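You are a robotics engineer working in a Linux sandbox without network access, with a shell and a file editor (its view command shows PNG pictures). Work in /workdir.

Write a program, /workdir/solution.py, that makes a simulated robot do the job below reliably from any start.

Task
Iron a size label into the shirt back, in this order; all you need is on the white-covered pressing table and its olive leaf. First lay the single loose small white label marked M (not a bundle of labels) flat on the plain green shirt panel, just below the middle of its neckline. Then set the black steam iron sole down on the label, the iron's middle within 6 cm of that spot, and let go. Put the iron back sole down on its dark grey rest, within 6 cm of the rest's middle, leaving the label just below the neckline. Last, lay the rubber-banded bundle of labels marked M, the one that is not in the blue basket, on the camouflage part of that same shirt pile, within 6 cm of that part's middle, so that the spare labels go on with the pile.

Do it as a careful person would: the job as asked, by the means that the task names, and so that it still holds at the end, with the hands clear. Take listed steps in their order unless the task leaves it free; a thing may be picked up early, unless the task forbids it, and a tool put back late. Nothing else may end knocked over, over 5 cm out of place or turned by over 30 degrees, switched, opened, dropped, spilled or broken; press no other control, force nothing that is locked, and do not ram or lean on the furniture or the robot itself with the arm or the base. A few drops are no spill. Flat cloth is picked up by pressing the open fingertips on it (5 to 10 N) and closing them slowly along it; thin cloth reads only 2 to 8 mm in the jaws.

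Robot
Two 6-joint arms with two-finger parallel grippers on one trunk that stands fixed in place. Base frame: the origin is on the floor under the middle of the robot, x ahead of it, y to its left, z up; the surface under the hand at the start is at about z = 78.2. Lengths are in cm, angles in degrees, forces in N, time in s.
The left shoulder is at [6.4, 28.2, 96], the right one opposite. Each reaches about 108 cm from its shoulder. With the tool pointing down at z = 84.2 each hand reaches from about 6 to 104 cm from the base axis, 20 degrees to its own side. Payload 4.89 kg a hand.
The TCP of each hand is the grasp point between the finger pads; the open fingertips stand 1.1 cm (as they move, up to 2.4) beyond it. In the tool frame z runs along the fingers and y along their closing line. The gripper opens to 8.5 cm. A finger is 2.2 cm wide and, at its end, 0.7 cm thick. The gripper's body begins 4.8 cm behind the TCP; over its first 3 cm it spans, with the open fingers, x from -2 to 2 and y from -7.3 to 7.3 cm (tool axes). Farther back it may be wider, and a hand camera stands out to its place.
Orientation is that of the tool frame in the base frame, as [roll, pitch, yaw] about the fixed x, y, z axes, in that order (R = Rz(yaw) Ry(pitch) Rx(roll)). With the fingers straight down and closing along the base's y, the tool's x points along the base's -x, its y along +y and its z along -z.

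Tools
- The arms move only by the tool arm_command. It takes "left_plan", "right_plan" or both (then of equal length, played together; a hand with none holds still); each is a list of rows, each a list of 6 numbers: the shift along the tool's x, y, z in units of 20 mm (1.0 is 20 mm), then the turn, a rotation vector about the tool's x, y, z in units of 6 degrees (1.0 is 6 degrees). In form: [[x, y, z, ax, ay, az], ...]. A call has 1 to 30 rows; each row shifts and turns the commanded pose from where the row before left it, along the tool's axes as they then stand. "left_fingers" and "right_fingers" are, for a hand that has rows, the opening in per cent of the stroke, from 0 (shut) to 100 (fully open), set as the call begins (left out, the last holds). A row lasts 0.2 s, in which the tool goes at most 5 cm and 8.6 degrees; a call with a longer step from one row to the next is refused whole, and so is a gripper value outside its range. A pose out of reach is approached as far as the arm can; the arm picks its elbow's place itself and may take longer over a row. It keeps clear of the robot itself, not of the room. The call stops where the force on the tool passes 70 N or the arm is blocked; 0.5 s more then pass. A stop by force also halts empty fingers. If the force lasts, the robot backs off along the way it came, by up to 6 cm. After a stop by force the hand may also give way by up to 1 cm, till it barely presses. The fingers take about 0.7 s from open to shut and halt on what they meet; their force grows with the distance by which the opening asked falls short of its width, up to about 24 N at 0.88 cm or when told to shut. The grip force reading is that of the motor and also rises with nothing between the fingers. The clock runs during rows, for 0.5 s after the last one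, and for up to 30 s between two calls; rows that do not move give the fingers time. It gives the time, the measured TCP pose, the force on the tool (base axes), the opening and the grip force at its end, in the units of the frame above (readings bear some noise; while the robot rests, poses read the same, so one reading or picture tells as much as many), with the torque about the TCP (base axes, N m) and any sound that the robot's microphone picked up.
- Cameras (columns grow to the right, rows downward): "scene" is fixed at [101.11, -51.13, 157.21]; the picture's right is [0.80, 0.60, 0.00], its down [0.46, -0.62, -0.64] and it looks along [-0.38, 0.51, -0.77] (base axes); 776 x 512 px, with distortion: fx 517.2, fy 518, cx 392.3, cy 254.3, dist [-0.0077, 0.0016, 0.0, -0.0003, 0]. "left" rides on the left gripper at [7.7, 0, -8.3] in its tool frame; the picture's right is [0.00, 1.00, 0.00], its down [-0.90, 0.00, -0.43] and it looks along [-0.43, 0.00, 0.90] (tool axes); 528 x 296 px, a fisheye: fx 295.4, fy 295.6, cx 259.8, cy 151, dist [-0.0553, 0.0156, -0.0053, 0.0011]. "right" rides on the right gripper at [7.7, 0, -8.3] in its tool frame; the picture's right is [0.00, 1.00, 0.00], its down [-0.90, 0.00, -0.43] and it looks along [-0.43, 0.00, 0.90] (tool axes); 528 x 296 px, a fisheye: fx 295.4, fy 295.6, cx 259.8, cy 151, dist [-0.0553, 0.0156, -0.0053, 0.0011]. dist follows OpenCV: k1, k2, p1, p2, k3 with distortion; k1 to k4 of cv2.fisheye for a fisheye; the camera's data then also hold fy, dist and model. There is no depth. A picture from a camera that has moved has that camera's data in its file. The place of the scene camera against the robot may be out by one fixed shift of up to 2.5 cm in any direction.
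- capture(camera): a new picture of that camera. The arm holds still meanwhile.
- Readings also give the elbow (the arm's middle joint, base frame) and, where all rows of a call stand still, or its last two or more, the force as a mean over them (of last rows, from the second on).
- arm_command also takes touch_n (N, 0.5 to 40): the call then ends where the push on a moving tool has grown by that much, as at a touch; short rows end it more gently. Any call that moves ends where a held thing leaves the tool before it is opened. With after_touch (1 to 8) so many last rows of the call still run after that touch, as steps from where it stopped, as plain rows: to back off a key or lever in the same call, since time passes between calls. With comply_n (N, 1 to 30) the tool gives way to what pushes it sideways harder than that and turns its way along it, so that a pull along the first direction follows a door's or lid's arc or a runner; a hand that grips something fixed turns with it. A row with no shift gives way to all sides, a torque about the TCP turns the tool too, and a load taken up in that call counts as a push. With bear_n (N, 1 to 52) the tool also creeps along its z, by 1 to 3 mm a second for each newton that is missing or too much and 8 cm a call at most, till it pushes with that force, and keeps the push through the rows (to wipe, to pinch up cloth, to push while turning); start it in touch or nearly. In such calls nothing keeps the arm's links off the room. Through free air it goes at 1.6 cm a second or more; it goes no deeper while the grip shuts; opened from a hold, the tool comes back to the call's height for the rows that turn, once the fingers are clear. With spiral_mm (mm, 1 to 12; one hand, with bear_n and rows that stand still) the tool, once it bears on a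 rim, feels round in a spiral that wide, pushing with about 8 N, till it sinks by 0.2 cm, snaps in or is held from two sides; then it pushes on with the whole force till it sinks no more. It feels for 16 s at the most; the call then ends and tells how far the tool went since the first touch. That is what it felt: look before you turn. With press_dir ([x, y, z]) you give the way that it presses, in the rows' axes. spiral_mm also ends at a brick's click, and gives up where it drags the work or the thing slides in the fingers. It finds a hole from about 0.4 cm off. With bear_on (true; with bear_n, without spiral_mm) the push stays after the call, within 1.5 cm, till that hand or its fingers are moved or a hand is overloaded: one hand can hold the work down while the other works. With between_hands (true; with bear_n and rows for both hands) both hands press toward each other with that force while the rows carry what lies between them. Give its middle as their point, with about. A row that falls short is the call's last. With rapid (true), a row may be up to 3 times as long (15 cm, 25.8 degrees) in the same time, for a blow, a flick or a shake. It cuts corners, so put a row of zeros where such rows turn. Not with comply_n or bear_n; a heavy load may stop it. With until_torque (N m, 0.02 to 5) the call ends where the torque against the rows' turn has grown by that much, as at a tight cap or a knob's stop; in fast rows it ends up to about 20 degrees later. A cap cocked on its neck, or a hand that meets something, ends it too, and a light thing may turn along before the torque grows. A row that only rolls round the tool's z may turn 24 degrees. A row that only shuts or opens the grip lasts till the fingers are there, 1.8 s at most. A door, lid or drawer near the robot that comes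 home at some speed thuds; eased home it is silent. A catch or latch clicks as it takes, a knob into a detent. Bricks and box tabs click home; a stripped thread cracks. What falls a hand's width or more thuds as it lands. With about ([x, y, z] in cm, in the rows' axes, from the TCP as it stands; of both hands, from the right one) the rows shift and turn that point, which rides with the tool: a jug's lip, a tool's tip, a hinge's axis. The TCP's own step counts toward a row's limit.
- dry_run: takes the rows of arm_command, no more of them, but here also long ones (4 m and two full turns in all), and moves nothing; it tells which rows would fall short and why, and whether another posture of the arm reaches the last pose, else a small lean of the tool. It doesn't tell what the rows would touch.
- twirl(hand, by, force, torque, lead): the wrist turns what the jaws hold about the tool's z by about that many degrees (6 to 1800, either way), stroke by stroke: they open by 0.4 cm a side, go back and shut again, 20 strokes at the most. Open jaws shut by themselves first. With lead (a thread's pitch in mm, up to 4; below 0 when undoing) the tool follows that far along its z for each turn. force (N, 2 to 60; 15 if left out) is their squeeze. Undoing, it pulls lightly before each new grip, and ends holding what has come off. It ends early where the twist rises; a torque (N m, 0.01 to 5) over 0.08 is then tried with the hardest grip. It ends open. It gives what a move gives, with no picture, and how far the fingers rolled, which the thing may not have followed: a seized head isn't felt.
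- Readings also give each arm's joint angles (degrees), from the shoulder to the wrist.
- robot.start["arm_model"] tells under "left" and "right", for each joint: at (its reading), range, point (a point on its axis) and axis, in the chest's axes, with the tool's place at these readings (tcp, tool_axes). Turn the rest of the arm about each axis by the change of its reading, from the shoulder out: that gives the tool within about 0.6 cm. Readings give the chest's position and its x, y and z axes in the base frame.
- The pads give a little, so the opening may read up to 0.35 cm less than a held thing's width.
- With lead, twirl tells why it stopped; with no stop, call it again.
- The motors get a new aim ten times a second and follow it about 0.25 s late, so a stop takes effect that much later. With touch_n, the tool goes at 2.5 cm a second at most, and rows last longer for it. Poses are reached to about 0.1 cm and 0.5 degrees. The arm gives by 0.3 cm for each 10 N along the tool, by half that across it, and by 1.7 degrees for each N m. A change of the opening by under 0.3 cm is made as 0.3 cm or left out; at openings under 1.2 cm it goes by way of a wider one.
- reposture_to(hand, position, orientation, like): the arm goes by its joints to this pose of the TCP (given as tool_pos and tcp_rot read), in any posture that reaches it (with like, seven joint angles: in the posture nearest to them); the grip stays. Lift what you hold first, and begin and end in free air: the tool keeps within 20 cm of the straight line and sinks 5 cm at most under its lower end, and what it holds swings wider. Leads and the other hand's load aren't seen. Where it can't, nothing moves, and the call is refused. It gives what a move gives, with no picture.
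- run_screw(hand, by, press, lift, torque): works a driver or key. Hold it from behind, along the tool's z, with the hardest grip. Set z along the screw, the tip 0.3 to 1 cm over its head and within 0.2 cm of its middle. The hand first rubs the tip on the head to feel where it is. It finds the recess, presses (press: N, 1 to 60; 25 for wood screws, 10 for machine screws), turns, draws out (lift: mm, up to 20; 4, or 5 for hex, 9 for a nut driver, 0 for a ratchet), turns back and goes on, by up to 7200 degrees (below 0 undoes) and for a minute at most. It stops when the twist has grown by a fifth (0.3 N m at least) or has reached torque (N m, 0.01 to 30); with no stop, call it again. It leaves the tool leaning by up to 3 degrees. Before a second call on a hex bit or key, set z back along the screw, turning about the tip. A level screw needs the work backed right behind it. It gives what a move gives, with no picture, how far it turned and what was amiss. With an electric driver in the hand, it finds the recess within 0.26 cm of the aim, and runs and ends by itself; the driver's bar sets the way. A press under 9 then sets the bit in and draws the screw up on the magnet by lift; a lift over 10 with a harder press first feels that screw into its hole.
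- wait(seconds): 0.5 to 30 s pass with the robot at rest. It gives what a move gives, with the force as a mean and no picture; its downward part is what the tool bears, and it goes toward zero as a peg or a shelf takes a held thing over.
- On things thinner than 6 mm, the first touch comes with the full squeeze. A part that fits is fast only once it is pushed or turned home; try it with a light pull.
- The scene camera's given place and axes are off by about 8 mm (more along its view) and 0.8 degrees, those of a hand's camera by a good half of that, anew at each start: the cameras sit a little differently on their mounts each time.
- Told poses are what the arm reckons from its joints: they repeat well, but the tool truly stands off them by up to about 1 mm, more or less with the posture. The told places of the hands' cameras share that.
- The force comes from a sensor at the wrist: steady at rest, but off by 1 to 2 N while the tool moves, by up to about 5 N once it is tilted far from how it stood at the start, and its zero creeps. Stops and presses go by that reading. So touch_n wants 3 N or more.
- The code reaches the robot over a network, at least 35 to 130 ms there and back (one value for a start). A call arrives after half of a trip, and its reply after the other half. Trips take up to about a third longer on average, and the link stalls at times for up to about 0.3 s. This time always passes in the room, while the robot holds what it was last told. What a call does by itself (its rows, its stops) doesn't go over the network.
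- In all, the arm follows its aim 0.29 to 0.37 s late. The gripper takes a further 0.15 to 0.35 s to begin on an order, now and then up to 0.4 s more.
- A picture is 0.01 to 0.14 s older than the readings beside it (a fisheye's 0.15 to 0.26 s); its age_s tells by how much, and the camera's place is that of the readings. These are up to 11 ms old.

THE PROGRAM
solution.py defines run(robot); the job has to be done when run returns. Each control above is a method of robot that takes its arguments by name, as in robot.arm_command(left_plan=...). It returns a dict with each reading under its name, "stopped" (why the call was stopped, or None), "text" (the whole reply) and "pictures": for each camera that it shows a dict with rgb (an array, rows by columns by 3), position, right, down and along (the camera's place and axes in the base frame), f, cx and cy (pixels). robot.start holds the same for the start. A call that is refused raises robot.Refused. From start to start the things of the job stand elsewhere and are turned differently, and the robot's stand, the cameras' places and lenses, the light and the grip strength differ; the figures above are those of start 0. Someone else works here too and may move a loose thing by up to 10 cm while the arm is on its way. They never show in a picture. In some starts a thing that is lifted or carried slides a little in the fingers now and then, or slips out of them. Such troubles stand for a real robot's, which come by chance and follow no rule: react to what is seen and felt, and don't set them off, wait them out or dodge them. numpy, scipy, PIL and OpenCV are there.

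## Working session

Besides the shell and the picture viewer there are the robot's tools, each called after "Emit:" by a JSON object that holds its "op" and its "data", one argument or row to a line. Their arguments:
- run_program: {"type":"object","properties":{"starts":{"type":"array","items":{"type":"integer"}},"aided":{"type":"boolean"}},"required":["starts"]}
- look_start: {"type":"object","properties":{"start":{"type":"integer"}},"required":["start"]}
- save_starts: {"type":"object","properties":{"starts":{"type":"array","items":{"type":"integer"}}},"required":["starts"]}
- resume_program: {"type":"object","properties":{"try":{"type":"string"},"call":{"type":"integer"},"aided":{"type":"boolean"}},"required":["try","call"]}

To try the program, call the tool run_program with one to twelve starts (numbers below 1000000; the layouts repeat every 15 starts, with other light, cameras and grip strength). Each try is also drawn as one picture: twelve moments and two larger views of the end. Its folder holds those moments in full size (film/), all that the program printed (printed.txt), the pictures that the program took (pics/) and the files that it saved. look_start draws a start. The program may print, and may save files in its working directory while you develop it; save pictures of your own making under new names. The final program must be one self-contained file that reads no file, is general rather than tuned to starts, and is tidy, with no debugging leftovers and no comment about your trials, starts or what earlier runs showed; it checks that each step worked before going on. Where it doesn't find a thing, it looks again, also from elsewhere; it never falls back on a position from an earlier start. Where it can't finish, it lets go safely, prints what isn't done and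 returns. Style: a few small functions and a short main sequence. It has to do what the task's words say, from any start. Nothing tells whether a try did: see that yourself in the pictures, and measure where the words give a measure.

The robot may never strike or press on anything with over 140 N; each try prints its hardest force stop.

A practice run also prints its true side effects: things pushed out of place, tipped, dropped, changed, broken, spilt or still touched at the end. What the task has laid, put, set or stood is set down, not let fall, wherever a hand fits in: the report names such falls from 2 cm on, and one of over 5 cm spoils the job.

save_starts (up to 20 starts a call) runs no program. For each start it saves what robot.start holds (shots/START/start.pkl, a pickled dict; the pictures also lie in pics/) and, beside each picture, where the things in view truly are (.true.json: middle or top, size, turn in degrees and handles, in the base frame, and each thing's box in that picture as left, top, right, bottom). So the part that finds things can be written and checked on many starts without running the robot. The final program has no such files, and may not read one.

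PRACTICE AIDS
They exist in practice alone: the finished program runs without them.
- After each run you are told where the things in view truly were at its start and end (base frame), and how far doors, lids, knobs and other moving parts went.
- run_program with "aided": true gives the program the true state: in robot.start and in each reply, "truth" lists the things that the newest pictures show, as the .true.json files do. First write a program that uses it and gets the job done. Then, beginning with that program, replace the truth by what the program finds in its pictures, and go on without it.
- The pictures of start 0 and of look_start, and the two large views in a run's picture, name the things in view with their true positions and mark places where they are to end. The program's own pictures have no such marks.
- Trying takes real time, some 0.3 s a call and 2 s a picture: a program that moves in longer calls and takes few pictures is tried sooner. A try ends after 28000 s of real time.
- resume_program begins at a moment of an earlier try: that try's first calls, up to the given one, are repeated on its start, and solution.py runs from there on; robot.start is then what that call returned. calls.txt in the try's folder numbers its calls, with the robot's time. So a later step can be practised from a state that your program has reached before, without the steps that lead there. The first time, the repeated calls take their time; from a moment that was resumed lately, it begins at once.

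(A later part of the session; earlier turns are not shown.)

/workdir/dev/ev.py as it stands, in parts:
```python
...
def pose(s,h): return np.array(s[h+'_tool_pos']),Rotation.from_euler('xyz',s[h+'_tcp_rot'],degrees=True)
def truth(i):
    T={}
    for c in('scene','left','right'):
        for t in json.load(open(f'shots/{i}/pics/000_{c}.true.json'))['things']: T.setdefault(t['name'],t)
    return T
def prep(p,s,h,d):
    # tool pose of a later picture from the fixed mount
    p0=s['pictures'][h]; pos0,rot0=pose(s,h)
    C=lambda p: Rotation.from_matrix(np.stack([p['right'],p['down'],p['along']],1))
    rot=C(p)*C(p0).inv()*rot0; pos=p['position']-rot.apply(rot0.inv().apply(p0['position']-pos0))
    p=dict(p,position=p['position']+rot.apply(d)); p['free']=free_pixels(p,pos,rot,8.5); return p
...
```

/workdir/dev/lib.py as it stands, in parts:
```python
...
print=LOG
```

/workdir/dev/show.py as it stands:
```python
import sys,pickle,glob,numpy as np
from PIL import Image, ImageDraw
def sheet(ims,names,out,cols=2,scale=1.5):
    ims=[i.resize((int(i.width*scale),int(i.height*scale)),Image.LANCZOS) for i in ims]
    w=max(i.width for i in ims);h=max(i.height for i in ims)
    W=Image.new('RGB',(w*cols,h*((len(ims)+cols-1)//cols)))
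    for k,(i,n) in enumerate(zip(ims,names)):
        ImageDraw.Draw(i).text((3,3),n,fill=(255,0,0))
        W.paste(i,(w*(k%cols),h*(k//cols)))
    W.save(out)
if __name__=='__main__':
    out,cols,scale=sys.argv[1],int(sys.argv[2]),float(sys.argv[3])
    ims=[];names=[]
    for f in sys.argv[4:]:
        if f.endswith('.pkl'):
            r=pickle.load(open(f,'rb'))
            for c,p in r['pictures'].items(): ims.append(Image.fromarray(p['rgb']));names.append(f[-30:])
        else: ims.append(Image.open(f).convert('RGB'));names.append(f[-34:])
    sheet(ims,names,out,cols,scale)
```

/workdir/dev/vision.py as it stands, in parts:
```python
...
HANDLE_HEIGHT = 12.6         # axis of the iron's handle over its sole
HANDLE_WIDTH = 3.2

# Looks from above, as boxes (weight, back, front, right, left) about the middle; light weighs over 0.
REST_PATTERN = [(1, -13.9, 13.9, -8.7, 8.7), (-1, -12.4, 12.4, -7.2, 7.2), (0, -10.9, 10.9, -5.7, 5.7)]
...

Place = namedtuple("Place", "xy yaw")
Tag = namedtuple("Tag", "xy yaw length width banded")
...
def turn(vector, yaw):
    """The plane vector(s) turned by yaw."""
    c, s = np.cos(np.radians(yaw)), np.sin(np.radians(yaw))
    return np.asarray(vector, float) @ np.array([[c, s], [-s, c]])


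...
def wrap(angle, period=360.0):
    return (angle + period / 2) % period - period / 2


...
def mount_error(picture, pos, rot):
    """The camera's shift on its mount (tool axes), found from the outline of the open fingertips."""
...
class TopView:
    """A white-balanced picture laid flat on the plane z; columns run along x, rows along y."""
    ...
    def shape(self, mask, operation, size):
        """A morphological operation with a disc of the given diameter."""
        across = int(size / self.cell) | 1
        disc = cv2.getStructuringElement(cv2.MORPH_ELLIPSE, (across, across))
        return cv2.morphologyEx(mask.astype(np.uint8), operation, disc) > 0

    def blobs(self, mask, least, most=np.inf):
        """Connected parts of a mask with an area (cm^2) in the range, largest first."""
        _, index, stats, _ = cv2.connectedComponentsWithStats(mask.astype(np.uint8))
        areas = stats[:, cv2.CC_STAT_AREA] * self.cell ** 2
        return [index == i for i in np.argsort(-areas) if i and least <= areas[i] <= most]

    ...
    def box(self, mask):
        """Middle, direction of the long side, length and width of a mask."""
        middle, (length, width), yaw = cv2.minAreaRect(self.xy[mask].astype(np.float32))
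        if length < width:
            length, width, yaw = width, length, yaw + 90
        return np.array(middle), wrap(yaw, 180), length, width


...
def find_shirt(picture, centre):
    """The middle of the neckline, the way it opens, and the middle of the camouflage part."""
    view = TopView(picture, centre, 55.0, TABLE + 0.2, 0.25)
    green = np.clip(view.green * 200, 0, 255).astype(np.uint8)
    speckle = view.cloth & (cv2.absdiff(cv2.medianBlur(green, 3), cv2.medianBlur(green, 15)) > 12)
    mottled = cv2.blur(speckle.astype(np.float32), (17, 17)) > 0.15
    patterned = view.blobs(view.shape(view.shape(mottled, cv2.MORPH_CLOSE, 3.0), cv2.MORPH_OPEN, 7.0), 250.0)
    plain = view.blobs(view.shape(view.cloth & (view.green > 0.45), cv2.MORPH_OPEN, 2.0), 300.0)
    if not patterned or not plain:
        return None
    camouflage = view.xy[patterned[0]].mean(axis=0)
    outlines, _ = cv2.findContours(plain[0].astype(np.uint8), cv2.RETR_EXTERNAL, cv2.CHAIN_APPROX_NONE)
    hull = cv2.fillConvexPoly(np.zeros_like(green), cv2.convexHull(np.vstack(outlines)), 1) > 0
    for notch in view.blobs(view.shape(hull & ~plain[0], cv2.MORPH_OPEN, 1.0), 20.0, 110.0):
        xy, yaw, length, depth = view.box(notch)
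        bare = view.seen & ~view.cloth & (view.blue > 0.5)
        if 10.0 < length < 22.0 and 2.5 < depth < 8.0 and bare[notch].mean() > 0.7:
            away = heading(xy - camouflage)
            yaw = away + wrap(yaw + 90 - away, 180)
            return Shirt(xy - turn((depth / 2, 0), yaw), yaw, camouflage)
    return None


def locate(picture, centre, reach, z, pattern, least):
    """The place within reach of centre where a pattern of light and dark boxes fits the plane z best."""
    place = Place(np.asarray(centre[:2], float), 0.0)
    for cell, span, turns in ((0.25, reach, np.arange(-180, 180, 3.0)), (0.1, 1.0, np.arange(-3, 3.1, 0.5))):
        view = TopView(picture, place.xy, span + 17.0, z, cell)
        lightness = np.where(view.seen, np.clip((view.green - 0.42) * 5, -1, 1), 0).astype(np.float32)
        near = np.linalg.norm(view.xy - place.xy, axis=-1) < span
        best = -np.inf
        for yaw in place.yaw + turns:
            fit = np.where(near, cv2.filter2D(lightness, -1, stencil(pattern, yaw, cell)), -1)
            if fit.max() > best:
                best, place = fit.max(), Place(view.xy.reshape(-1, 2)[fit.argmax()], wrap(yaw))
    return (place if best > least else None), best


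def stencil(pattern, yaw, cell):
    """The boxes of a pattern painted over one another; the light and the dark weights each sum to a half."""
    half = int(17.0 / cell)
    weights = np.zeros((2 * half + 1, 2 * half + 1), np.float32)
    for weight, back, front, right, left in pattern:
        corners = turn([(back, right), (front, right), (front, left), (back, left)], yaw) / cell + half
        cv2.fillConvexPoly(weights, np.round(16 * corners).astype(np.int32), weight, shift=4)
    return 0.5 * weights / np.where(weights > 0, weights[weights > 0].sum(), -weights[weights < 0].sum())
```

View /workdir/pics/s.png

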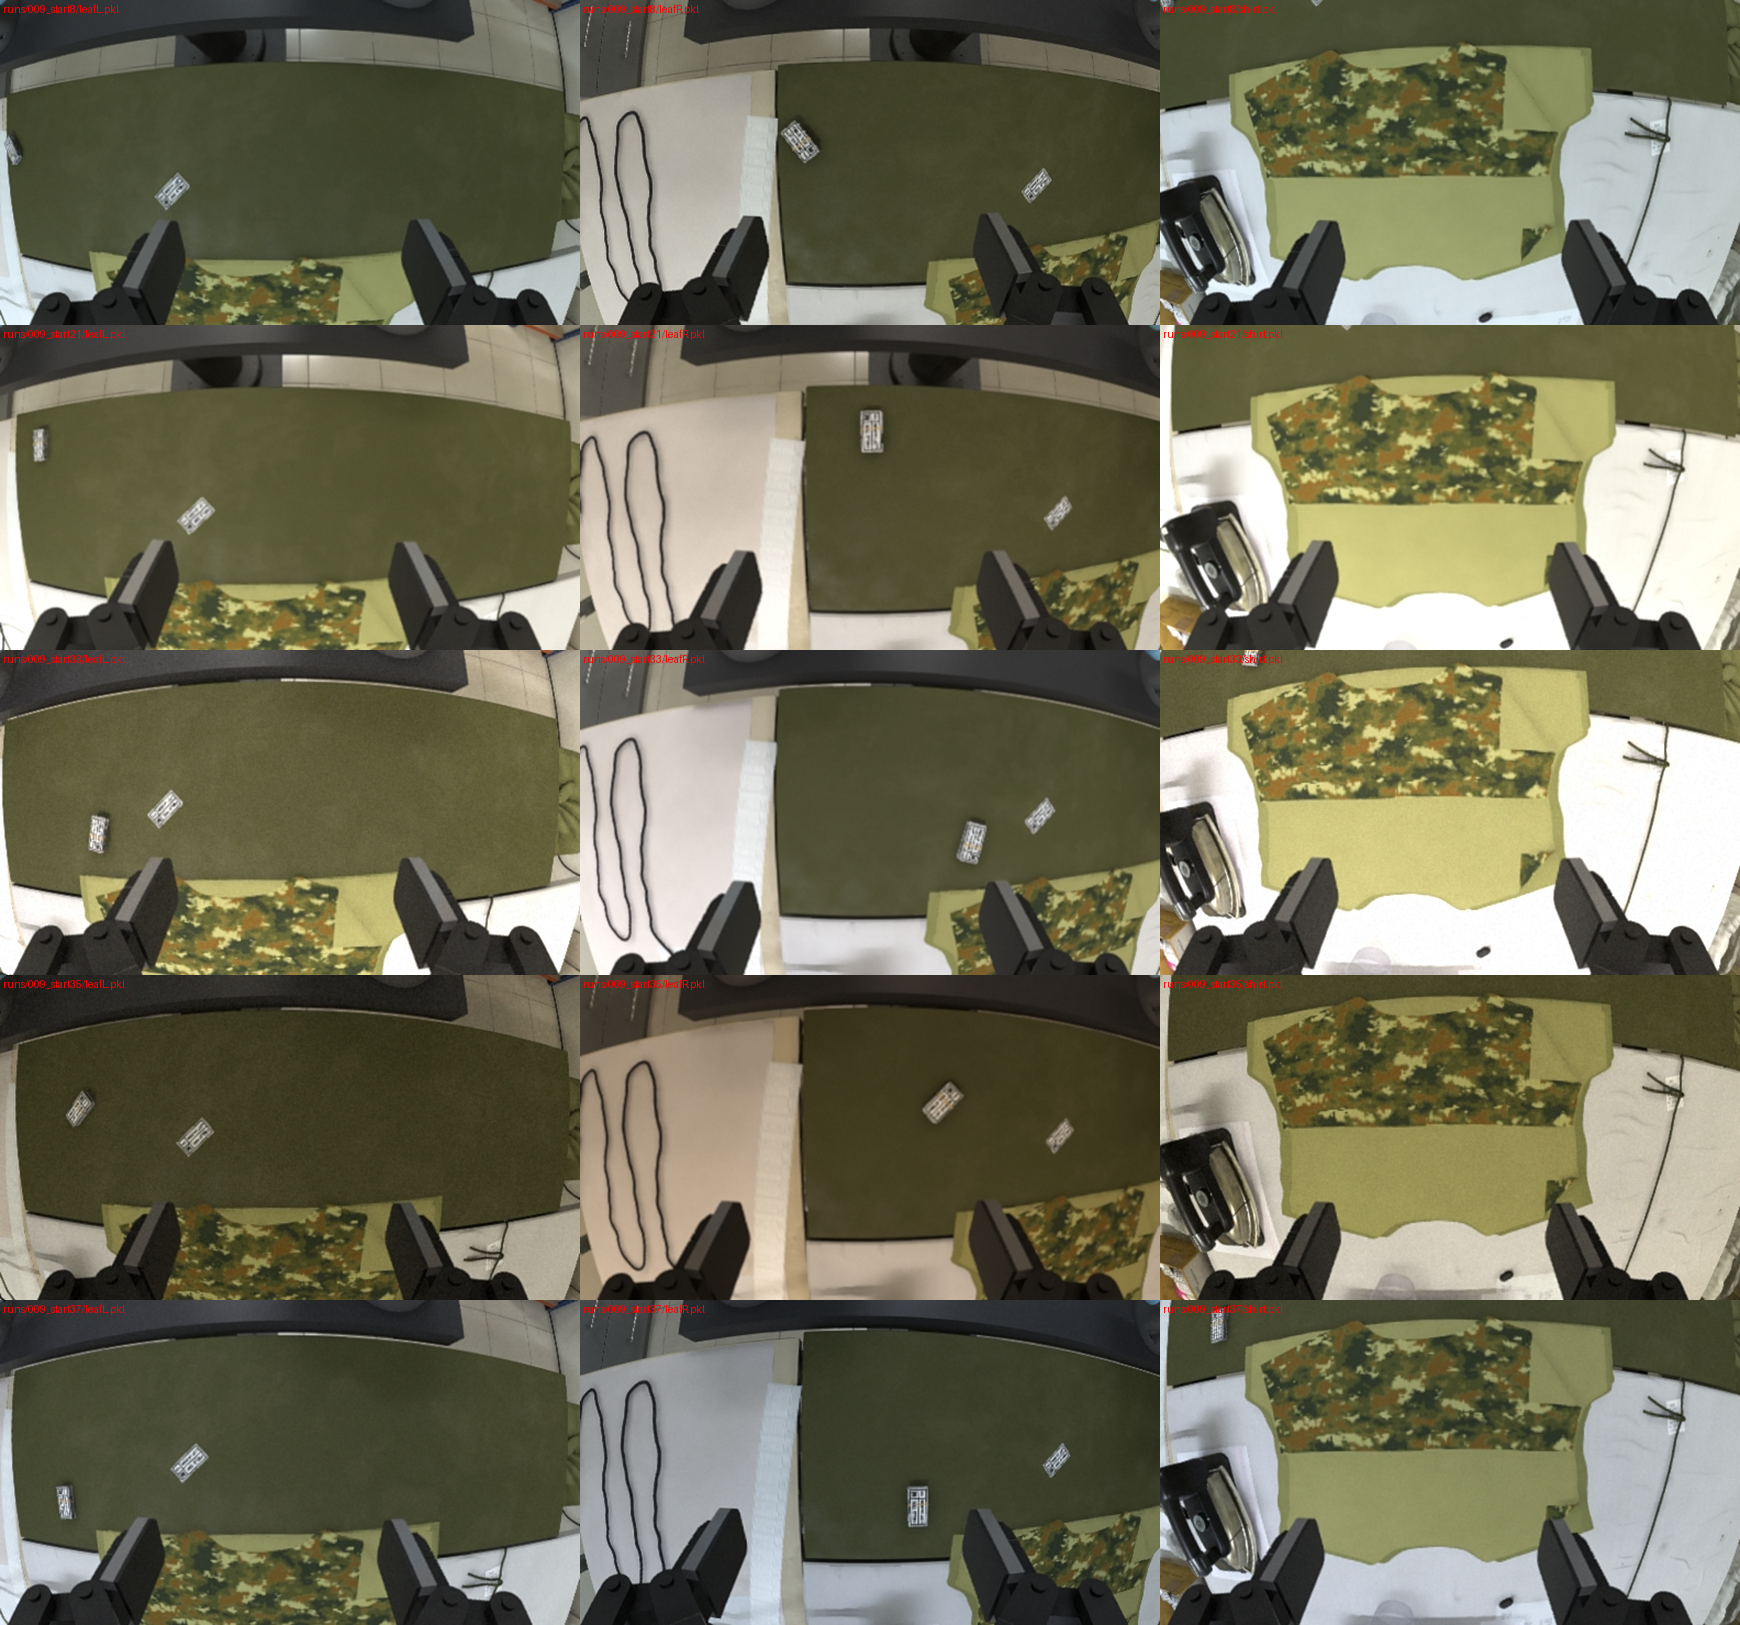

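```bash
cd /workdir; python - <<'E'
s=open('dev/vision.py').read()
i=s.index('def locate(')
s=s[:i]+'''def locate(picture, centre, reach, z, pattern, least):
    """The place within reach of centre where all light and dark boxes of a pattern fit the plane z."""
    place = Place(np.asarray(centre[:2], float), 0.0)
    for cell, span, turns in ((0.2, reach, np.arange(-180, 180, 2.0)), (0.08, 0.8, np.arange(-3, 3.1, 0.5))):
        view = TopView(picture, place.xy, span + 16.0, z, cell)
        lightness = np.where(view.seen, np.clip((view.green - 0.42) * 5, -1, 1), 0).astype(np.float32)
        best, place = max((fit_pattern(lightness, cell, span, pattern, place.xy, yaw) for yaw in place.yaw + turns),
                          key=lambda fit: fit[0])
    return (place if best > least else None), best


def fit_pattern(lightness, cell, span, pattern, centre, yaw):
    """Score and place of a pattern's best fit, at one yaw, within span of the middle of a top view."""
    middle, steps = len(lightness) // 2, int(span / cell)
    spin = cv2.getRotationMatrix2D((middle, middle), yaw, 1.0)
    sums = cv2.integral(cv2.warpAffine(lightness, spin, lightness.shape))
    fits = []
    for sign, *box in pattern:
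        back, front, right, left = (int(round(edge / cell + 0.5)) + middle - steps for edge in box)
        a, b, c, d = (sums[v:v + 2 * steps + 1, u:u + 2 * steps + 1] for v in (right, left) for u in (back, front))
        fits.append(sign * (a - b - c + d) / ((front - back) * (left - right)))
    score = (np.mean(fits, axis=0) + np.min(fits, axis=0)) / 2
    row, column = np.unravel_index(score.argmax(), score.shape)
    return score.max(), Place(centre + turn((column - steps, row - steps), yaw) * cell, wrap(yaw))
'''
i=s.index('# Looks from above'); j=s.index('Place = namedtuple')
s=s[:i]+'''# Looks from above: light (1) and dark (-1) boxes, as back, front, right and left edges about the middle.
REST_PATTERN = [(-1, -12.4, -11.0, -6.0, 6.0), (-1, 11.0, 12.4, -6.0, 6.0),
                (-1, -11.0, 11.0, -7.2, -5.8), (-1, -11.0, 11.0, 5.8, 7.2),
                (1, -13.8, -12.4, -6.0, 6.0), (1, 12.4, 13.8, -6.0, 6.0),
                (1, -11.0, 11.0, -8.6, -7.2), (1, -11.0, 11.0, 7.2, 8.6)]
HANDLE_PATTERN = [(1, -10.5, -9.6, -0.8, 0.5), (-1, -10.6, -9.0, 0.7, 1.8), (-1, -10.6, -9.0, -2.0, -1.0),  # heel
                  (-1, -5.0, 5.0, 0.0, 1.4), (-1, 5.3, 8.0, -1.4, 0.0), (-1, 5.3, 8.0, 0.2, 1.6),  # grip, nose
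                  (1, 8.3, 9.3, -1.4, 1.6), (1, 7.0, 8.3, -2.6, -1.6), (1, 7.2, 8.3, 1.8, 2.8)]  # round the nose

'''+s[j:]
s=s.replace("green = np.clip(view.green * 200, 0, 255).astype(np.uint8)","green = np.clip(cv2.GaussianBlur(view.green, (0, 0), 1.0) * 200, 0, 255).astype(np.uint8)")
open('dev/vision.py','w').write(s)
E
python dev/ev.py | grep -v -e label -e bundle -e leaf; cat > dev/d2.py <<'E'
import sys; sys.path.insert(0,'dev')
from ev import *
for i in (8,21,33,35,37):
    s=pickle.load(open(f'shots/{i}/start.pkl','rb')); T=truth(i)
    d={h:mount_error(s['pictures'][h],*pose(s,h)) for h in('left','right')}
    def P(n):
        r=pickle.load(open(f'runs/009_start{i}/{n}.pkl','rb')); h,p=list(r['pictures'].items())[0]; return prep(p,s,h,d[h])
    c=np.array(T['size label']['centre'][:2])
    for n in('leafL','leafR','label'):
        p=P(n); v=TopView(p,c,6,78,.1); r=np.linalg.norm(v.xy-c,axis=-1)
        rgb=p['rgb'].astype('f4')
        print(i,n,rgb[rgb[..., 2] >= np.percentile(rgb[..., 2], 99.7)].mean(axis=0),'leaf',v.rgb[r>4].mean(0),'lab',np.percentile(v.rgb[r<1.3],[20,80],axis=0).ravel())
E
python dev/d2.py
```

```text
== 8 {'left': array([-0.23, -0.31,  0.41]), 'right': array([ 0.09, -0.17, -0.28])}
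shirt (array([ 3.71,  1.76]), 1, array([-0.03,  4.06]))
iron0 [-8.44  2.95] 155.0 0.40 rest [-1.14  0.35] 0.0 0.33 0.5
iron1 [-0.34  0.04] 0.5 0.45 rest [-0.44  0.44] 2.0 0.39 0.5
iron2 [-1.26  0.19] 0.5 0.33 rest [-0.39  0.13] 0.0 0.31 0.5
iron3 [-1.77  0.01] -0.5 0.27 rest [-0.24  0.19] -0.5 0.14 0.5
== 21 {'left': array([-0.17,  0.08, -0.08]), 'right': array([ 0.05, -0.12,  0.5 ])}
shirt (array([ 4.24,  1.22]), 2, array([ 0.15,  3.53]))
iron0 [-9.48  1.24] 157.5 0.44 rest [-1.19 -0.19] -1.0 0.42 0.5
iron1 [-0.49 -0.01] -0.5 0.41 rest [-0.75  0.35] 1.0 0.42 0.5
iron2 [-1.4  -1.67] 14.5 0.42 rest [-0.73 -0.01] -2.0 0.35 0.5
iron3 [-1.97  0.01] -1.0 0.27 rest [-0.48  0.93] -4.5 0.14 0.5
== 33 {'left': array([-0.48,  0.03,  0.11]), 'right': array([ 0.19, -0.18,  0.8 ])}
shirt (array([ 4.75,  1.45]), 0, array([-0.13,  0.67]))
iron0 [-0.49  0.07] 0.0 0.38 rest [-0.04 -0.11] -2.5 0.31 0.5
iron1 [-0.37 -0.02] 0.0 0.52 rest [-0.49  0.51] 2.5 0.34 0.5
iron2 [-0.49 -0.01] -0.5 0.38 rest [-0.25  0.02] -0.5 0.32 0.5
iron3 [ 15.34  11.33] -134.5 0.25 rest [-0.14  0.08] 0.0 0.13 0.5
== 35 {'left': array([ 0.46,  0.11, -0.07]), 'right': array([-0.04,  0.35,  0.68])}
shirt (array([ 4.24,  0.97]), 2, array([ 0.11,  6.84]))
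iron0 [-0.7  -0.09] 0.5 0.45 rest [-0.64 -0.11] -1.5 0.42 0.5
iron1 [-0.34 -0.08] 0.0 0.56 rest [-0.57  0.02] 2.5 0.27 0.5
iron2 [-0.5  -0.08] 0.0 0.49 rest [-0.44 -0.16] -1.0 0.26 0.5
iron3 [-1.37  0.  ] -0.5 0.29 rest [ 0.14  1.11] -6.0 0.15 0.5
== 37 {'left': array([-0.14,  0.6 ,  0.24]), 'right': array([-0.51,  0.45,  0.24])}
shirt (array([ 4.95,  0.95]), 2, array([ 1.09,  5.07]))
iron0 [-0.41 -0.26] -0.5 0.53 rest [-0.11 -0.2 ] -1.5 0.37 0.5
iron1 [-0.21 -0.14] -0.5 0.53 rest [-0.36  0.05] 3.0 0.26 0.5
iron2 [-0.37 -0.02] -0.5 0.48 rest [-0.32 -0.35] -1.0 0.16 0.5
iron3 [-1.24  0.01] -1.0 0.29 rest [ 0.38  1.12] -6.5 0.15 0.5
8 leafL [ 227.86  242.82  251.12] leaf [ 0.33  0.33  0.23] lab [ 0.53  0.53  0.52  0.73  0.72  0.72]
8 leafR [ 223.34  227.41  223.22] leaf [ 0.3   0.3   0.19] lab [ 0.44  0.44  0.41  0.68  0.68  0.67]
8 label [ 222.71  236.25  244.63] leaf [ 0.38  0.39  0.27] lab [ 0.45  0.45  0.45  0.93  0.92  0.92]
21 leafL [ 254.93  254.92  255.  ] leaf [ 0.38  0.37  0.25] lab [ 0.58  0.58  0.56  0.75  0.75  0.74]
21 leafR [ 254.86  254.75  249.58] leaf [ 0.31  0.3   0.18] lab [ 0.5   0.49  0.44  0.67  0.66  0.65]
21 label [ 254.92  254.93  255.  ] leaf [ 0.41  0.41  0.28] lab [ 0.52  0.52  0.5   0.96  0.96  0.96]
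33 leafL [ 254.84  254.83  255.  ] leaf [ 0.4   0.39  0.26] lab [ 0.68  0.67  0.65  0.85  0.84  0.83]
33 leafR [ 252.05  251.79  251.64] leaf [ 0.32  0.32  0.2 ] lab [ 0.61  0.61  0.61  0.73  0.74  0.73]
33 label [ 254.87  254.88  255.  ] leaf [ 0.55  0.54  0.38] lab [ 0.64  0.63  0.61  1.    1.    0.99]
35 leafL [ 203.88  200.98  185.37] leaf [ 0.32  0.31  0.2 ] lab [ 0.53  0.52  0.48  0.79  0.79  0.78]
35 leafR [ 238.66  221.28  198.98] leaf [ 0.27  0.26  0.15] lab [ 0.49  0.48  0.45  0.66  0.65  0.63]
35 label [ 249.15  251.08  248.79] leaf [ 0.42  0.4   0.26] lab [ 0.48  0.48  0.45  0.96  0.96  0.95]
37 leafL [ 222.38  232.58  242.31] leaf [ 0.33  0.33  0.22] lab [ 0.6   0.6   0.59  0.82  0.81  0.8 ]
37 leafR [ 207.75  220.77  232.62] leaf [ 0.28  0.28  0.18] lab [ 0.5   0.5   0.48  0.75  0.74  0.72]
37 label [ 250.29  254.17  255.  ] leaf [ 0.42  0.43  0.32] lab [ 0.51  0.52  0.54  0.97  0.97  0.98]
```

```bash
cd /workdir; cat > dev/d2.py <<'E'
import sys; sys.path.insert(0,'dev')
from ev import *
from show import sheet
from PIL import Image
ims=[];names=[]
for i in (8,21,33,35,37):
    s=pickle.load(open(f'shots/{i}/start.pkl','rb')); T=truth(i)
    d={h:mount_error(s['pictures'][h],*pose(s,h)) for h in('left','right')}
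    def P(n):
        r=pickle.load(open(f'runs/009_start{i}/{n}.pkl','rb')); h,p=list(r['pictures'].items())[0]; return prep(p,s,h,d[h])
    h=np.array(T['steam iron']['handles'][0][:2]); r=np.array(T['iron rest']['centre'][:2])
    for n in('iron0','iron1','iron2'):
        v=TopView(P(n),h,16,93.2,.1); l=turn(v.xy-h,-17)
        o=[v.green[(l[...,0]>a)&(l[...,0]<b)&(l[...,1]>c)&(l[...,1]<e)].mean() for _,a,b,c,e in HANDLE_PATTERN]
        v=TopView(P(n),r,18,79.1,.1); l=turn(v.xy-r,-8)
        o2=[v.green[(l[...,0]>a)&(l[...,0]<b)&(l[...,1]>c)&(l[...,1]<e)].mean() for _,a,b,c,e in REST_PATTERN]
        print(i,n,np.array(o),np.array(o2))
    v=TopView(P('shirt'),(70,24),45,78.2,.25)
    ims.append(Image.fromarray((np.clip(v.rgb*v.seen[...,None],0,1)*255).astype('u1')));names.append(str(i))
    if i==8:
        v=TopView(P('leafL'),(40,24),45,78,.25); ims.append(Image.fromarray((np.clip(v.rgb*v.seen[...,None],0,1)*255).astype('u1')));names.append(str(i))
sheet(ims,names,'pics/s.png',3,1.3)
E
python dev/d2.py
```

```text
8 iron0 [ 0.77  0.45  0.21  0.26  0.84  0.67  0.94  0.95  0.94] [ 0.26  0.57  0.59  0.31  0.32  0.64  0.8   0.51]
8 iron1 [ 0.97  0.12  0.15  0.22  0.51  0.49  0.94  0.93  0.94] [ 0.31  0.36  0.4   0.23  0.54  0.75  0.81  0.42]
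8 iron2 [ 0.85  0.11  0.15  0.26  0.64  0.59  0.99  0.99  0.98] [ 0.34  0.4   0.42  0.27  0.45  0.71  0.79  0.48]
21 iron0 [ 0.75  0.2   0.27  0.23  0.74  0.72  0.92  0.92  0.9 ] [ 0.24  0.63  0.37  0.35  0.25  0.68  0.73  0.58]
21 iron1 [ 0.92  0.13  0.14  0.2   0.54  0.53  0.92  0.91  0.91] [ 0.33  0.46  0.36  0.26  0.43  0.77  0.77  0.46]
21 iron2 [ 0.69  0.12  0.14  0.25  0.67  0.65  0.94  0.94  0.92] [ 0.34  0.5   0.37  0.3   0.35  0.68  0.77  0.52]
33 iron0 [ 0.97  0.2   0.2   0.3   0.53  0.47  0.94  0.94  0.93] [ 0.24  0.33  0.37  0.38  0.54  0.58  0.8   0.58]
33 iron1 [ 0.9   0.13  0.13  0.2   0.45  0.46  0.91  0.9   0.9 ] [ 0.31  0.35  0.35  0.22  0.48  0.74  0.76  0.39]
33 iron2 [ 0.82  0.11  0.14  0.24  0.56  0.54  0.93  0.93  0.91] [ 0.32  0.34  0.36  0.3   0.46  0.68  0.76  0.5 ]
35 iron0 [ 0.86  0.12  0.33  0.23  0.56  0.55  0.87  0.87  0.86] [ 0.23  0.41  0.33  0.32  0.35  0.68  0.64  0.55]
35 iron1 [ 0.88  0.09  0.17  0.17  0.45  0.45  0.85  0.84  0.88] [ 0.29  0.34  0.31  0.24  0.4   0.69  0.67  0.43]
35 iron2 [ 0.7   0.08  0.14  0.2   0.51  0.5   0.84  0.85  0.83] [ 0.29  0.31  0.3   0.26  0.34  0.61  0.63  0.49]
37 iron0 [ 0.96  0.12  0.33  0.21  0.48  0.49  0.86  0.85  0.85] [ 0.21  0.27  0.33  0.31  0.47  0.61  0.58  0.55]
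37 iron1 [ 0.92  0.12  0.14  0.17  0.47  0.47  0.89  0.88  0.95] [ 0.29  0.33  0.32  0.24  0.49  0.69  0.7   0.43]
37 iron2 [ 0.81  0.11  0.12  0.21  0.5   0.47  0.86  0.85  0.85] [ 0.32  0.27  0.31  0.26  0.37  0.57  0.66  0.49]
```

View /workdir/pics/s.png

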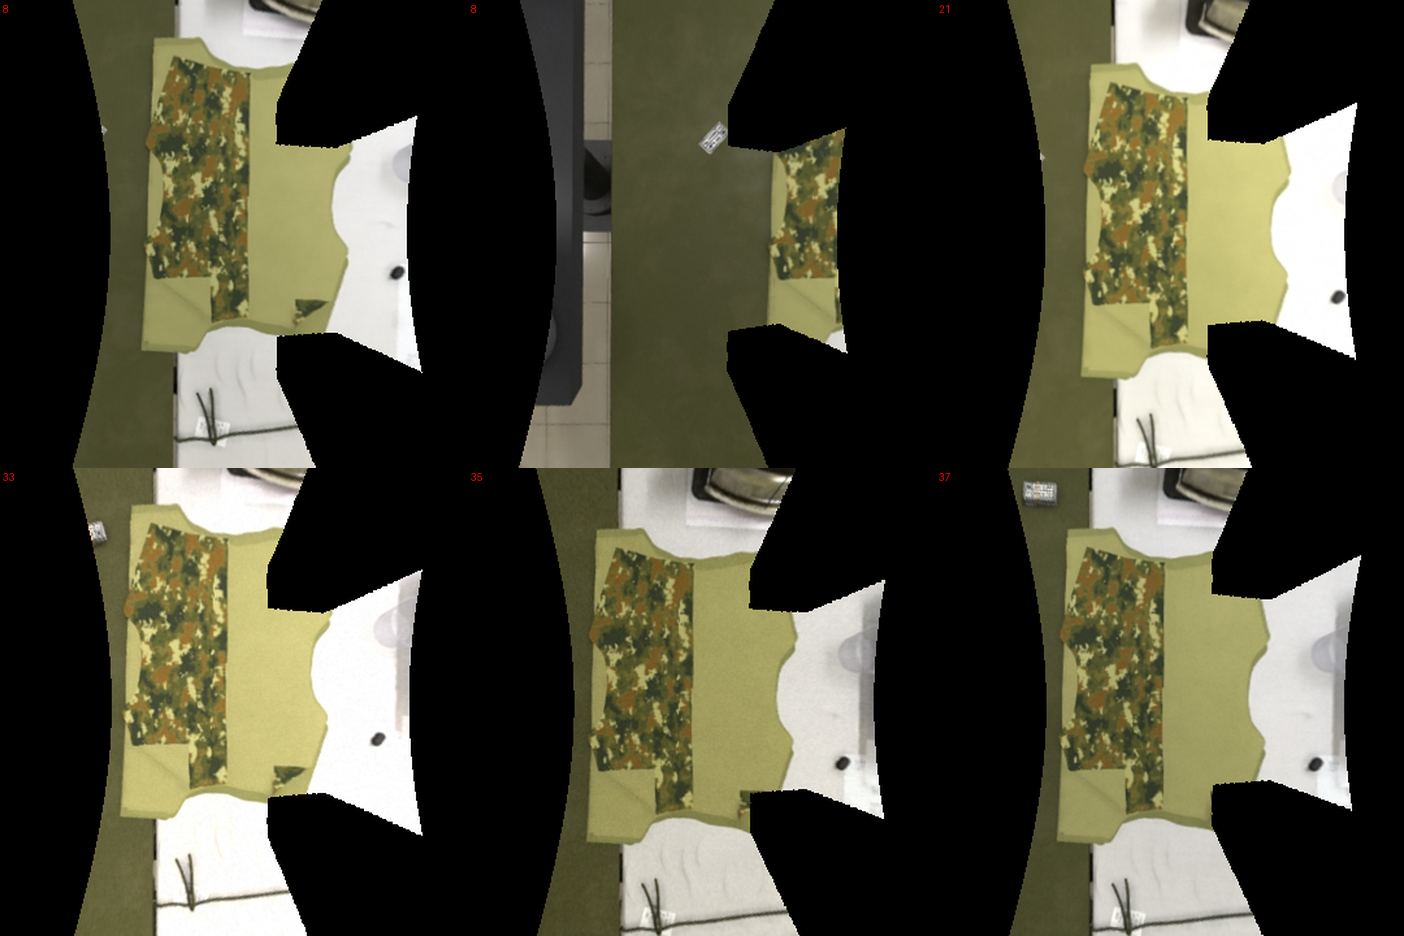

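```bash
cd /workdir; python - <<'E'
s=open('dev/vision.py').read()
i=s.index('HANDLE_PATTERN = '); j=s.index('Place = namedtuple')
s=s[:i]+'''HANDLE_PATTERN = [(1, -10.2, -9.4, -0.8, 0.5), (-1, -10.8, -5.6, -2.2, 2.2),      # sticker, heel
                  (-1, -5.0, 5.0, -1.4, 1.6), (-1, 5.3, 8.2, -1.4, 1.6),          # grip, nose
                  (1, 8.6, 9.6, -1.4, 1.6), (1, 7.2, 8.4, -2.6, -1.6), (1, 7.2, 8.4, 1.8, 2.8)]

'''+s[j:]
s=s.replace("np.clip((view.green - 0.42) * 5, -1, 1)","np.clip((view.green - 0.5) * 6, -1, 1)")
i=s.index('    green = np.clip(cv2.Gauss'); j=s.index('    for notch in')
s=s[:i]+'''    green = cv2.GaussianBlur(view.green, (0, 0), 1.0)
    light = view.cloth & (green > 0.78 * np.percentile(green[view.cloth], 90))
    pile = view.shape(view.shape(light, cv2.MORPH_OPEN, 0.7), cv2.MORPH_CLOSE, 9.0)
    dappled = view.shape(pile & view.seen & ~light & (view.blue < 0.5), cv2.MORPH_CLOSE, 3.0)
    patterned = view.blobs(view.shape(dappled, cv2.MORPH_OPEN, 7.0), 250.0)
    plain = view.blobs(view.shape(view.cloth & (green > 0.45), cv2.MORPH_OPEN, 2.0), 300.0)
    if not patterned or not plain:
        return None
    camouflage = view.xy[patterned[0]].mean(axis=0)
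    outlines, _ = cv2.findContours(plain[0].astype(np.uint8), cv2.RETR_EXTERNAL, cv2.CHAIN_APPROX_NONE)
    hull = cv2.fillConvexPoly(np.zeros_like(green), cv2.convexHull(np.vstack(outlines)), 1) > 0
'''+s[j:]
open('dev/vision.py','w').write(s)
s=open('dev/ev.py').read()
s=s.replace("25,93.2","25,91.7")
open('dev/ev.py','w').write(s)
E
python dev/ev.py | grep -v -e label -e bundle -e leaf | cut -d' ' -f1-30 | sed 's/rest.*//'; cat > dev/d3.py <<'E'
import sys; sys.path.insert(0,'dev')
from ev import *
for i in (8,21,33,35,37):
    s=pickle.load(open(f'shots/{i}/start.pkl','rb'))
    for h,ns in(('left',('shirt','leafL','label')),('right',('iron0','iron1','leafR'))):
        o=[mount_error(s['pictures'][h],*pose(s,h))]
        for n in ns:
            p=pickle.load(open(f'runs/009_start{i}/{n}.pkl','rb'))['pictures'][h]
            o.append(mount_error(dict(s['pictures'][h],rgb=p['rgb']),*pose(s,h)))
        print(i,h,*o)
E
python dev/d3.py
```

```text
== 8 {'left': array([-0.23, -0.31,  0.41]), 'right': array([ 0.09, -0.17, -0.28])}
shirt (array([ 3.71,  1.76]), 1, array([-0.12, -0.43]))
iron0 [ 0.05  0.53] 1.0 0.73 
iron1 [ 0.06  0.05] 0.5 0.74 
iron2 [-0.06  0.05] 1.0 0.78 
iron3 [ 1.36 -1.44] 22.0 0.46 
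== 21 {'left': array([-0.17,  0.08, -0.08]), 'right': array([ 0.05, -0.12,  0.5 ])}
shirt (array([ 4.24,  1.22]), 2, array([  2.26,  10.72]))
iron0 [-0.22 -0.08] 0.5 0.78 
iron1 [-0.13 -0.06] 0.0 0.79 
iron2 [-0.29 -0.06] 0.0 0.83 
iron3 [ 1.1  -1.17] 21.0 0.43 
== 33 {'left': array([-0.48,  0.03,  0.11]), 'right': array([ 0.19, -0.18,  0.8 ])}
shirt (array([ 4.75,  1.45]), 0, array([ 0.9 ,  3.55]))
iron0 [ 0.3  -0.07] 0.0 0.71 
iron1 [-0.01  0.14] -1.0 0.80 
iron2 [-0.02 -0.07] -0.5 0.81 
iron3 [ 1.29 -1.13] 22.0 0.43 
== 35 {'left': array([ 0.46,  0.11, -0.07]), 'right': array([-0.04,  0.35,  0.68])}
shirt (array([ 4.24,  0.97]), 2, array([ 0.46,  3.47]))
iron0 [ 0.06 -0.15] 0.5 0.79 
iron1 [-0.09 -0.14] 0.0 0.81 
iron2 [-0.09 -0.14] 0.0 0.83 
iron3 [ 1.8  -1.56] 18.5 0.52 
== 37 {'left': array([-0.14,  0.6 ,  0.24]), 'right': array([-0.51,  0.45,  0.24])}
shirt (array([ 4.95,  0.95]), 2, array([ 1.06,  3.37]))
iron0 [ 0.3  -0.35] 0.0 0.79 
iron1 [-0.01 -0.06] -0.5 0.81 
iron2 [-0.01 -0.14] 0.0 0.81 
iron3 [ 2.06 -1.79] 18.0 0.48 
8 left [-0.23 -0.31  0.41] [-0.24 -0.31  0.42] [-0.32 -0.31  0.26] [-0.21 -0.31  0.34]
8 right [ 0.09 -0.17 -0.28] [ 0.07 -0.19 -0.25] [ 0.09 -0.16 -0.3 ] [ 0.21 -0.11 -0.37]
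21 left [-0.17  0.08 -0.08] [-0.13  0.07  0.  ] [-0.2   0.07 -0.19] [-0.12  0.07 -0.13]
21 right [ 0.05 -0.12  0.5 ] [-0.06 -0.11  0.4 ] [ 0.06 -0.11  0.51] [ 0.03 -0.1   0.49]
33 left [-0.48  0.03  0.11] [-0.48  0.04  0.1 ] [-0.57  0.03 -0.12] [-0.47  0.04  0.01]
33 right [ 0.19 -0.18  0.8 ] [ 0.22 -0.18  0.78] [ 0.2  -0.17  0.78] [ 0.19 -0.14  0.78]
35 left [ 0.46  0.11 -0.07] [ 0.43  0.12 -0.03] [ 0.32  0.12 -0.23] [ 0.46  0.12 -0.1 ]
35 right [-0.04  0.35  0.68] [-0.03  0.34  0.68] [-0.02  0.38  0.65] [-0.06  0.36  0.71]
37 left [-0.14  0.6   0.24] [-0.25  0.59  0.09] [-0.23  0.59  0.05] [-0.21  0.6   0.09]
37 right [-0.51  0.45  0.24] [-0.5   0.45  0.22] [-0.65  0.47  0.09] [-0.64  0.47  0.1 ]
```

```bash
cd /workdir; cat > dev/d2.py <<'E'
import sys; sys.path.insert(0,'dev')
from ev import *
from show import sheet
from PIL import Image
ims=[];names=[]
for i in (8,21,33,35,37):
    s=pickle.load(open(f'shots/{i}/start.pkl','rb')); T=truth(i)
    d={h:mount_error(s['pictures'][h],*pose(s,h)) for h in('left','right')}
    def P(n):
        r=pickle.load(open(f'runs/009_start{i}/{n}.pkl','rb')); h,p=list(r['pictures'].items())[0]; return prep(p,s,h,d[h])
    g=np.array(T['panel neck area']['top'][:2])-[20.5,2.3]
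    view=v=TopView(P('shirt'),(70,24),45,78.2,.25)
    soft=cv2.GaussianBlur(view.rgb,(0,0),1.0)
    hue=np.clip(128+400*(soft[...,0]-soft[...,1])/(soft[...,0]+soft[...,1]+.1),0,255).astype('u1')
    brown=view.cloth&(soft[...,0]>1.15*soft[...,1])
    teal=view.seen&(soft[...,0]<.93*soft[...,1])&(soft[...,1]<.4)
    pat=view.shape(view.shape(brown,cv2.MORPH_OPEN,.6),cv2.MORPH_CLOSE,12)
    b=view.blobs(pat,100)
    print(i,view.xy[b[0]].mean(0)-g,view.box(b[0])[0]-g,view.box(b[0])[1:], np.median(view.xy[brown],axis=0)-g)
    for k in (np.clip(v.rgb*v.seen[...,None],0,1)*255,np.dstack([hue]*3)*v.seen[...,None],np.dstack([brown*255,teal*255,pat*255])):
        ims.append(Image.fromarray(k.astype('u1')));names.append(str(i))
sheet(ims,names,'pics/s.png',6,.8)
E
python dev/d2.py
```

```text
8 [-1.57 -2.92] [-1.75 -2.  ] (-90.0, 39.99999237060547, 18.999996185302734) [ -1.5 -10. ]
21 [-0.88 -2.92] [-1.37 -1.99] (89.30972290039062, 39.963966369628906, 19.13716697692871) [-1.   -9.75]
33 [-0.19 -1.81] [-0.99  1.66] (89.5060806274414, 48.2805290222168, 19.346263885498047) [-0.25 -9.5 ]
35 [-0.94 -3.13] [-1.53 -2.48] (89.50178527832031, 40.48542022705078, 19.347091674804688) [ -1.   -10.25]
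37 [-0.74 -3.39] [-1.03 -2.52] (89.50178527832031, 40.03544235229492, 19.342744827270508) [ -0.5 -10.5]
```

View /workdir/pics/s.png

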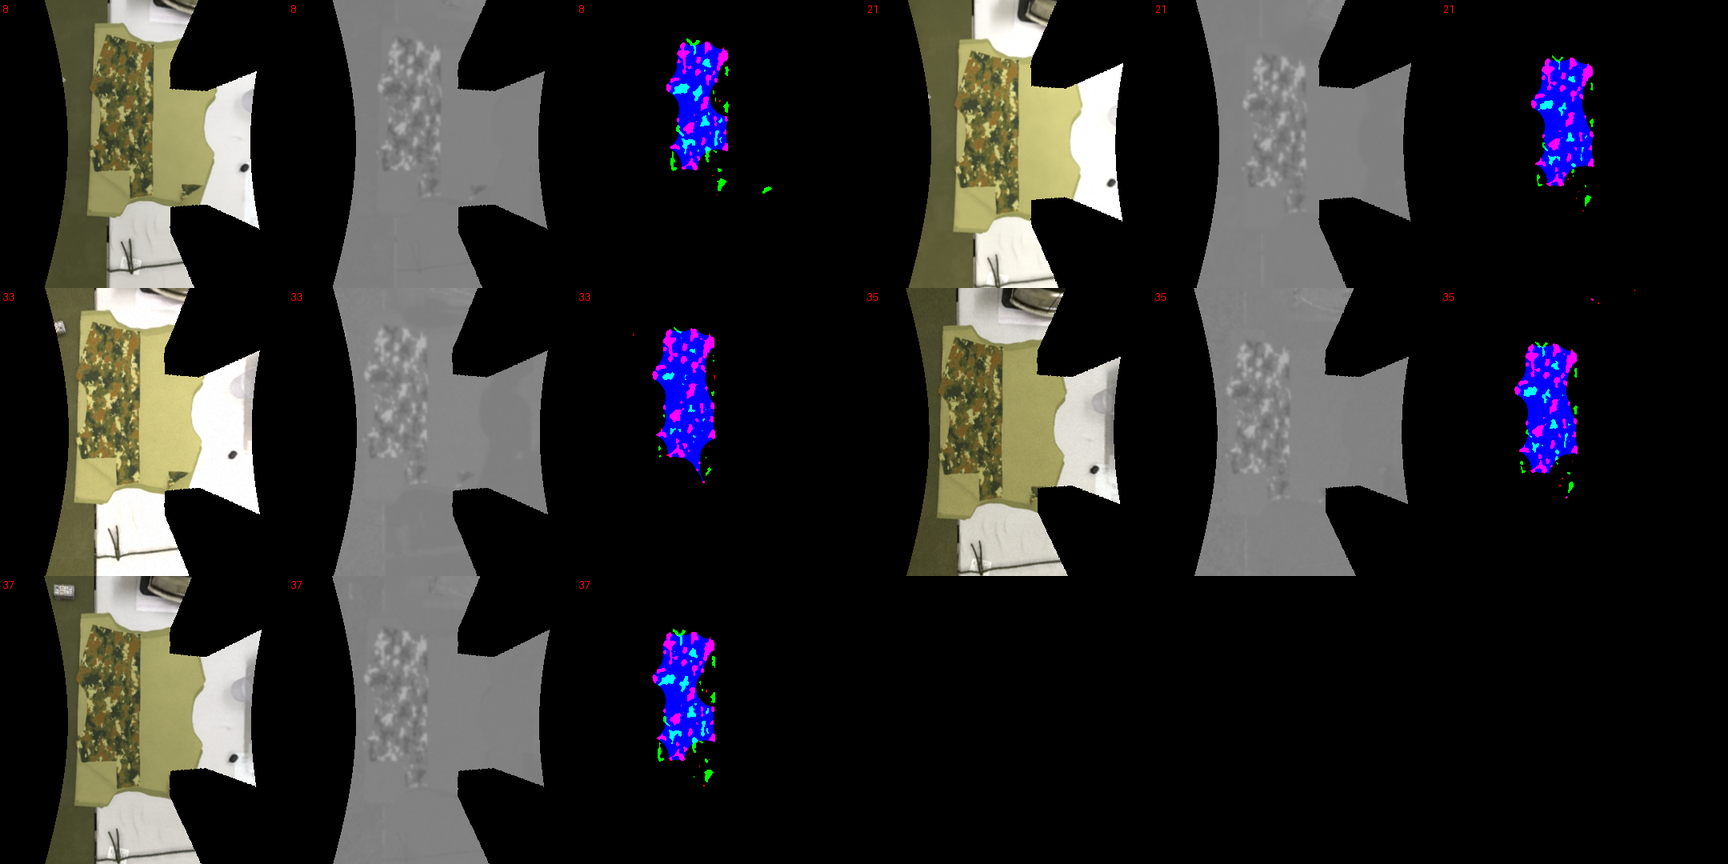

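```bash
cd /workdir; python - <<'E'
s=open('dev/vision.py').read()
i=s.index('    green = cv2.GaussianBlur(view.green'); j=s.index('    if not patterned or not plain')
s=s[:i]+'''    hue = cv2.GaussianBlur((view.red - view.green) / (view.red + view.green + 0.1), (0, 0), 1.5)
    dapple = cv2.blur(abs(hue - cv2.blur(hue, (25, 25))) * view.seen, (17, 17))
    mottled = view.shape(dapple > DAPPLE, cv2.MORPH_CLOSE, 3.0)
    patterned = view.blobs(view.shape(mottled, cv2.MORPH_OPEN, 7.0), 400.0)
    plain = view.blobs(view.shape(view.cloth & (view.green > 0.45), cv2.MORPH_OPEN, 2.0), 300.0)
'''+s[j:]
s=s.replace("np.zeros_like(green)","np.zeros(hue.shape, np.uint8)")
s=s.replace("HANDLE_WIDTH = 3.2\n","HANDLE_WIDTH = 3.2\nDAPPLE=0.01\n")
open('dev/vision.py','w').write(s)
E
cat > dev/d2.py <<'E'
import sys; sys.path.insert(0,'dev')
import vision
from ev import *
for i in (8,21,33,35,37):
    s=pickle.load(open(f'shots/{i}/start.pkl','rb')); T=truth(i)
    d={h:mount_error(s['pictures'][h],*pose(s,h)) for h in('left','right')}
    def P(n):
        r=pickle.load(open(f'runs/009_start{i}/{n}.pkl','rb')); h,p=list(r['pictures'].items())[0]; return prep(p,s,h,d[h])
    g=np.array(T['panel neck area']['top'][:2])-[20.5,2.3]
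    o=[]
    for t in(.004,.006,.008,.01,.013,.016):
        vision.DAPPLE=t; sh=find_shirt(P('shirt'),(70,24)); o.append(sh and sh.camouflage-g)
    print(i,*o)
E
python dev/d2.py
```

```text
8 [-0.72 -0.2 ] [-0.54 -0.46] [-0.56 -0.47] [-0.63 -0.7 ] [-1.06 -2.82] [-1.03 -3.15]
21 [-0.17 -0.36] [-0.11 -0.55] [-0.18 -0.66] [-0.55 -2.51] [-0.58 -2.93] [-0.51 -3.57]
33 [ 0.24 -0.74] [ 0.31 -0.71] [ 0.23 -0.89] [ 0.21 -1.09] [-0.15 -3.09] [-0.11 -3.59]
35 [-0.46 -0.67] [-0.26 -0.93] [-0.29 -1.09] [-0.6  -2.45] [-0.7  -3.39] [-0.61 -4.06]
37 [ 0.16 -0.75] [ 0.3  -0.99] [ 0.26 -1.04] [ 0.23 -1.27] [-0.14 -3.41] [-0.07 -3.95]
```

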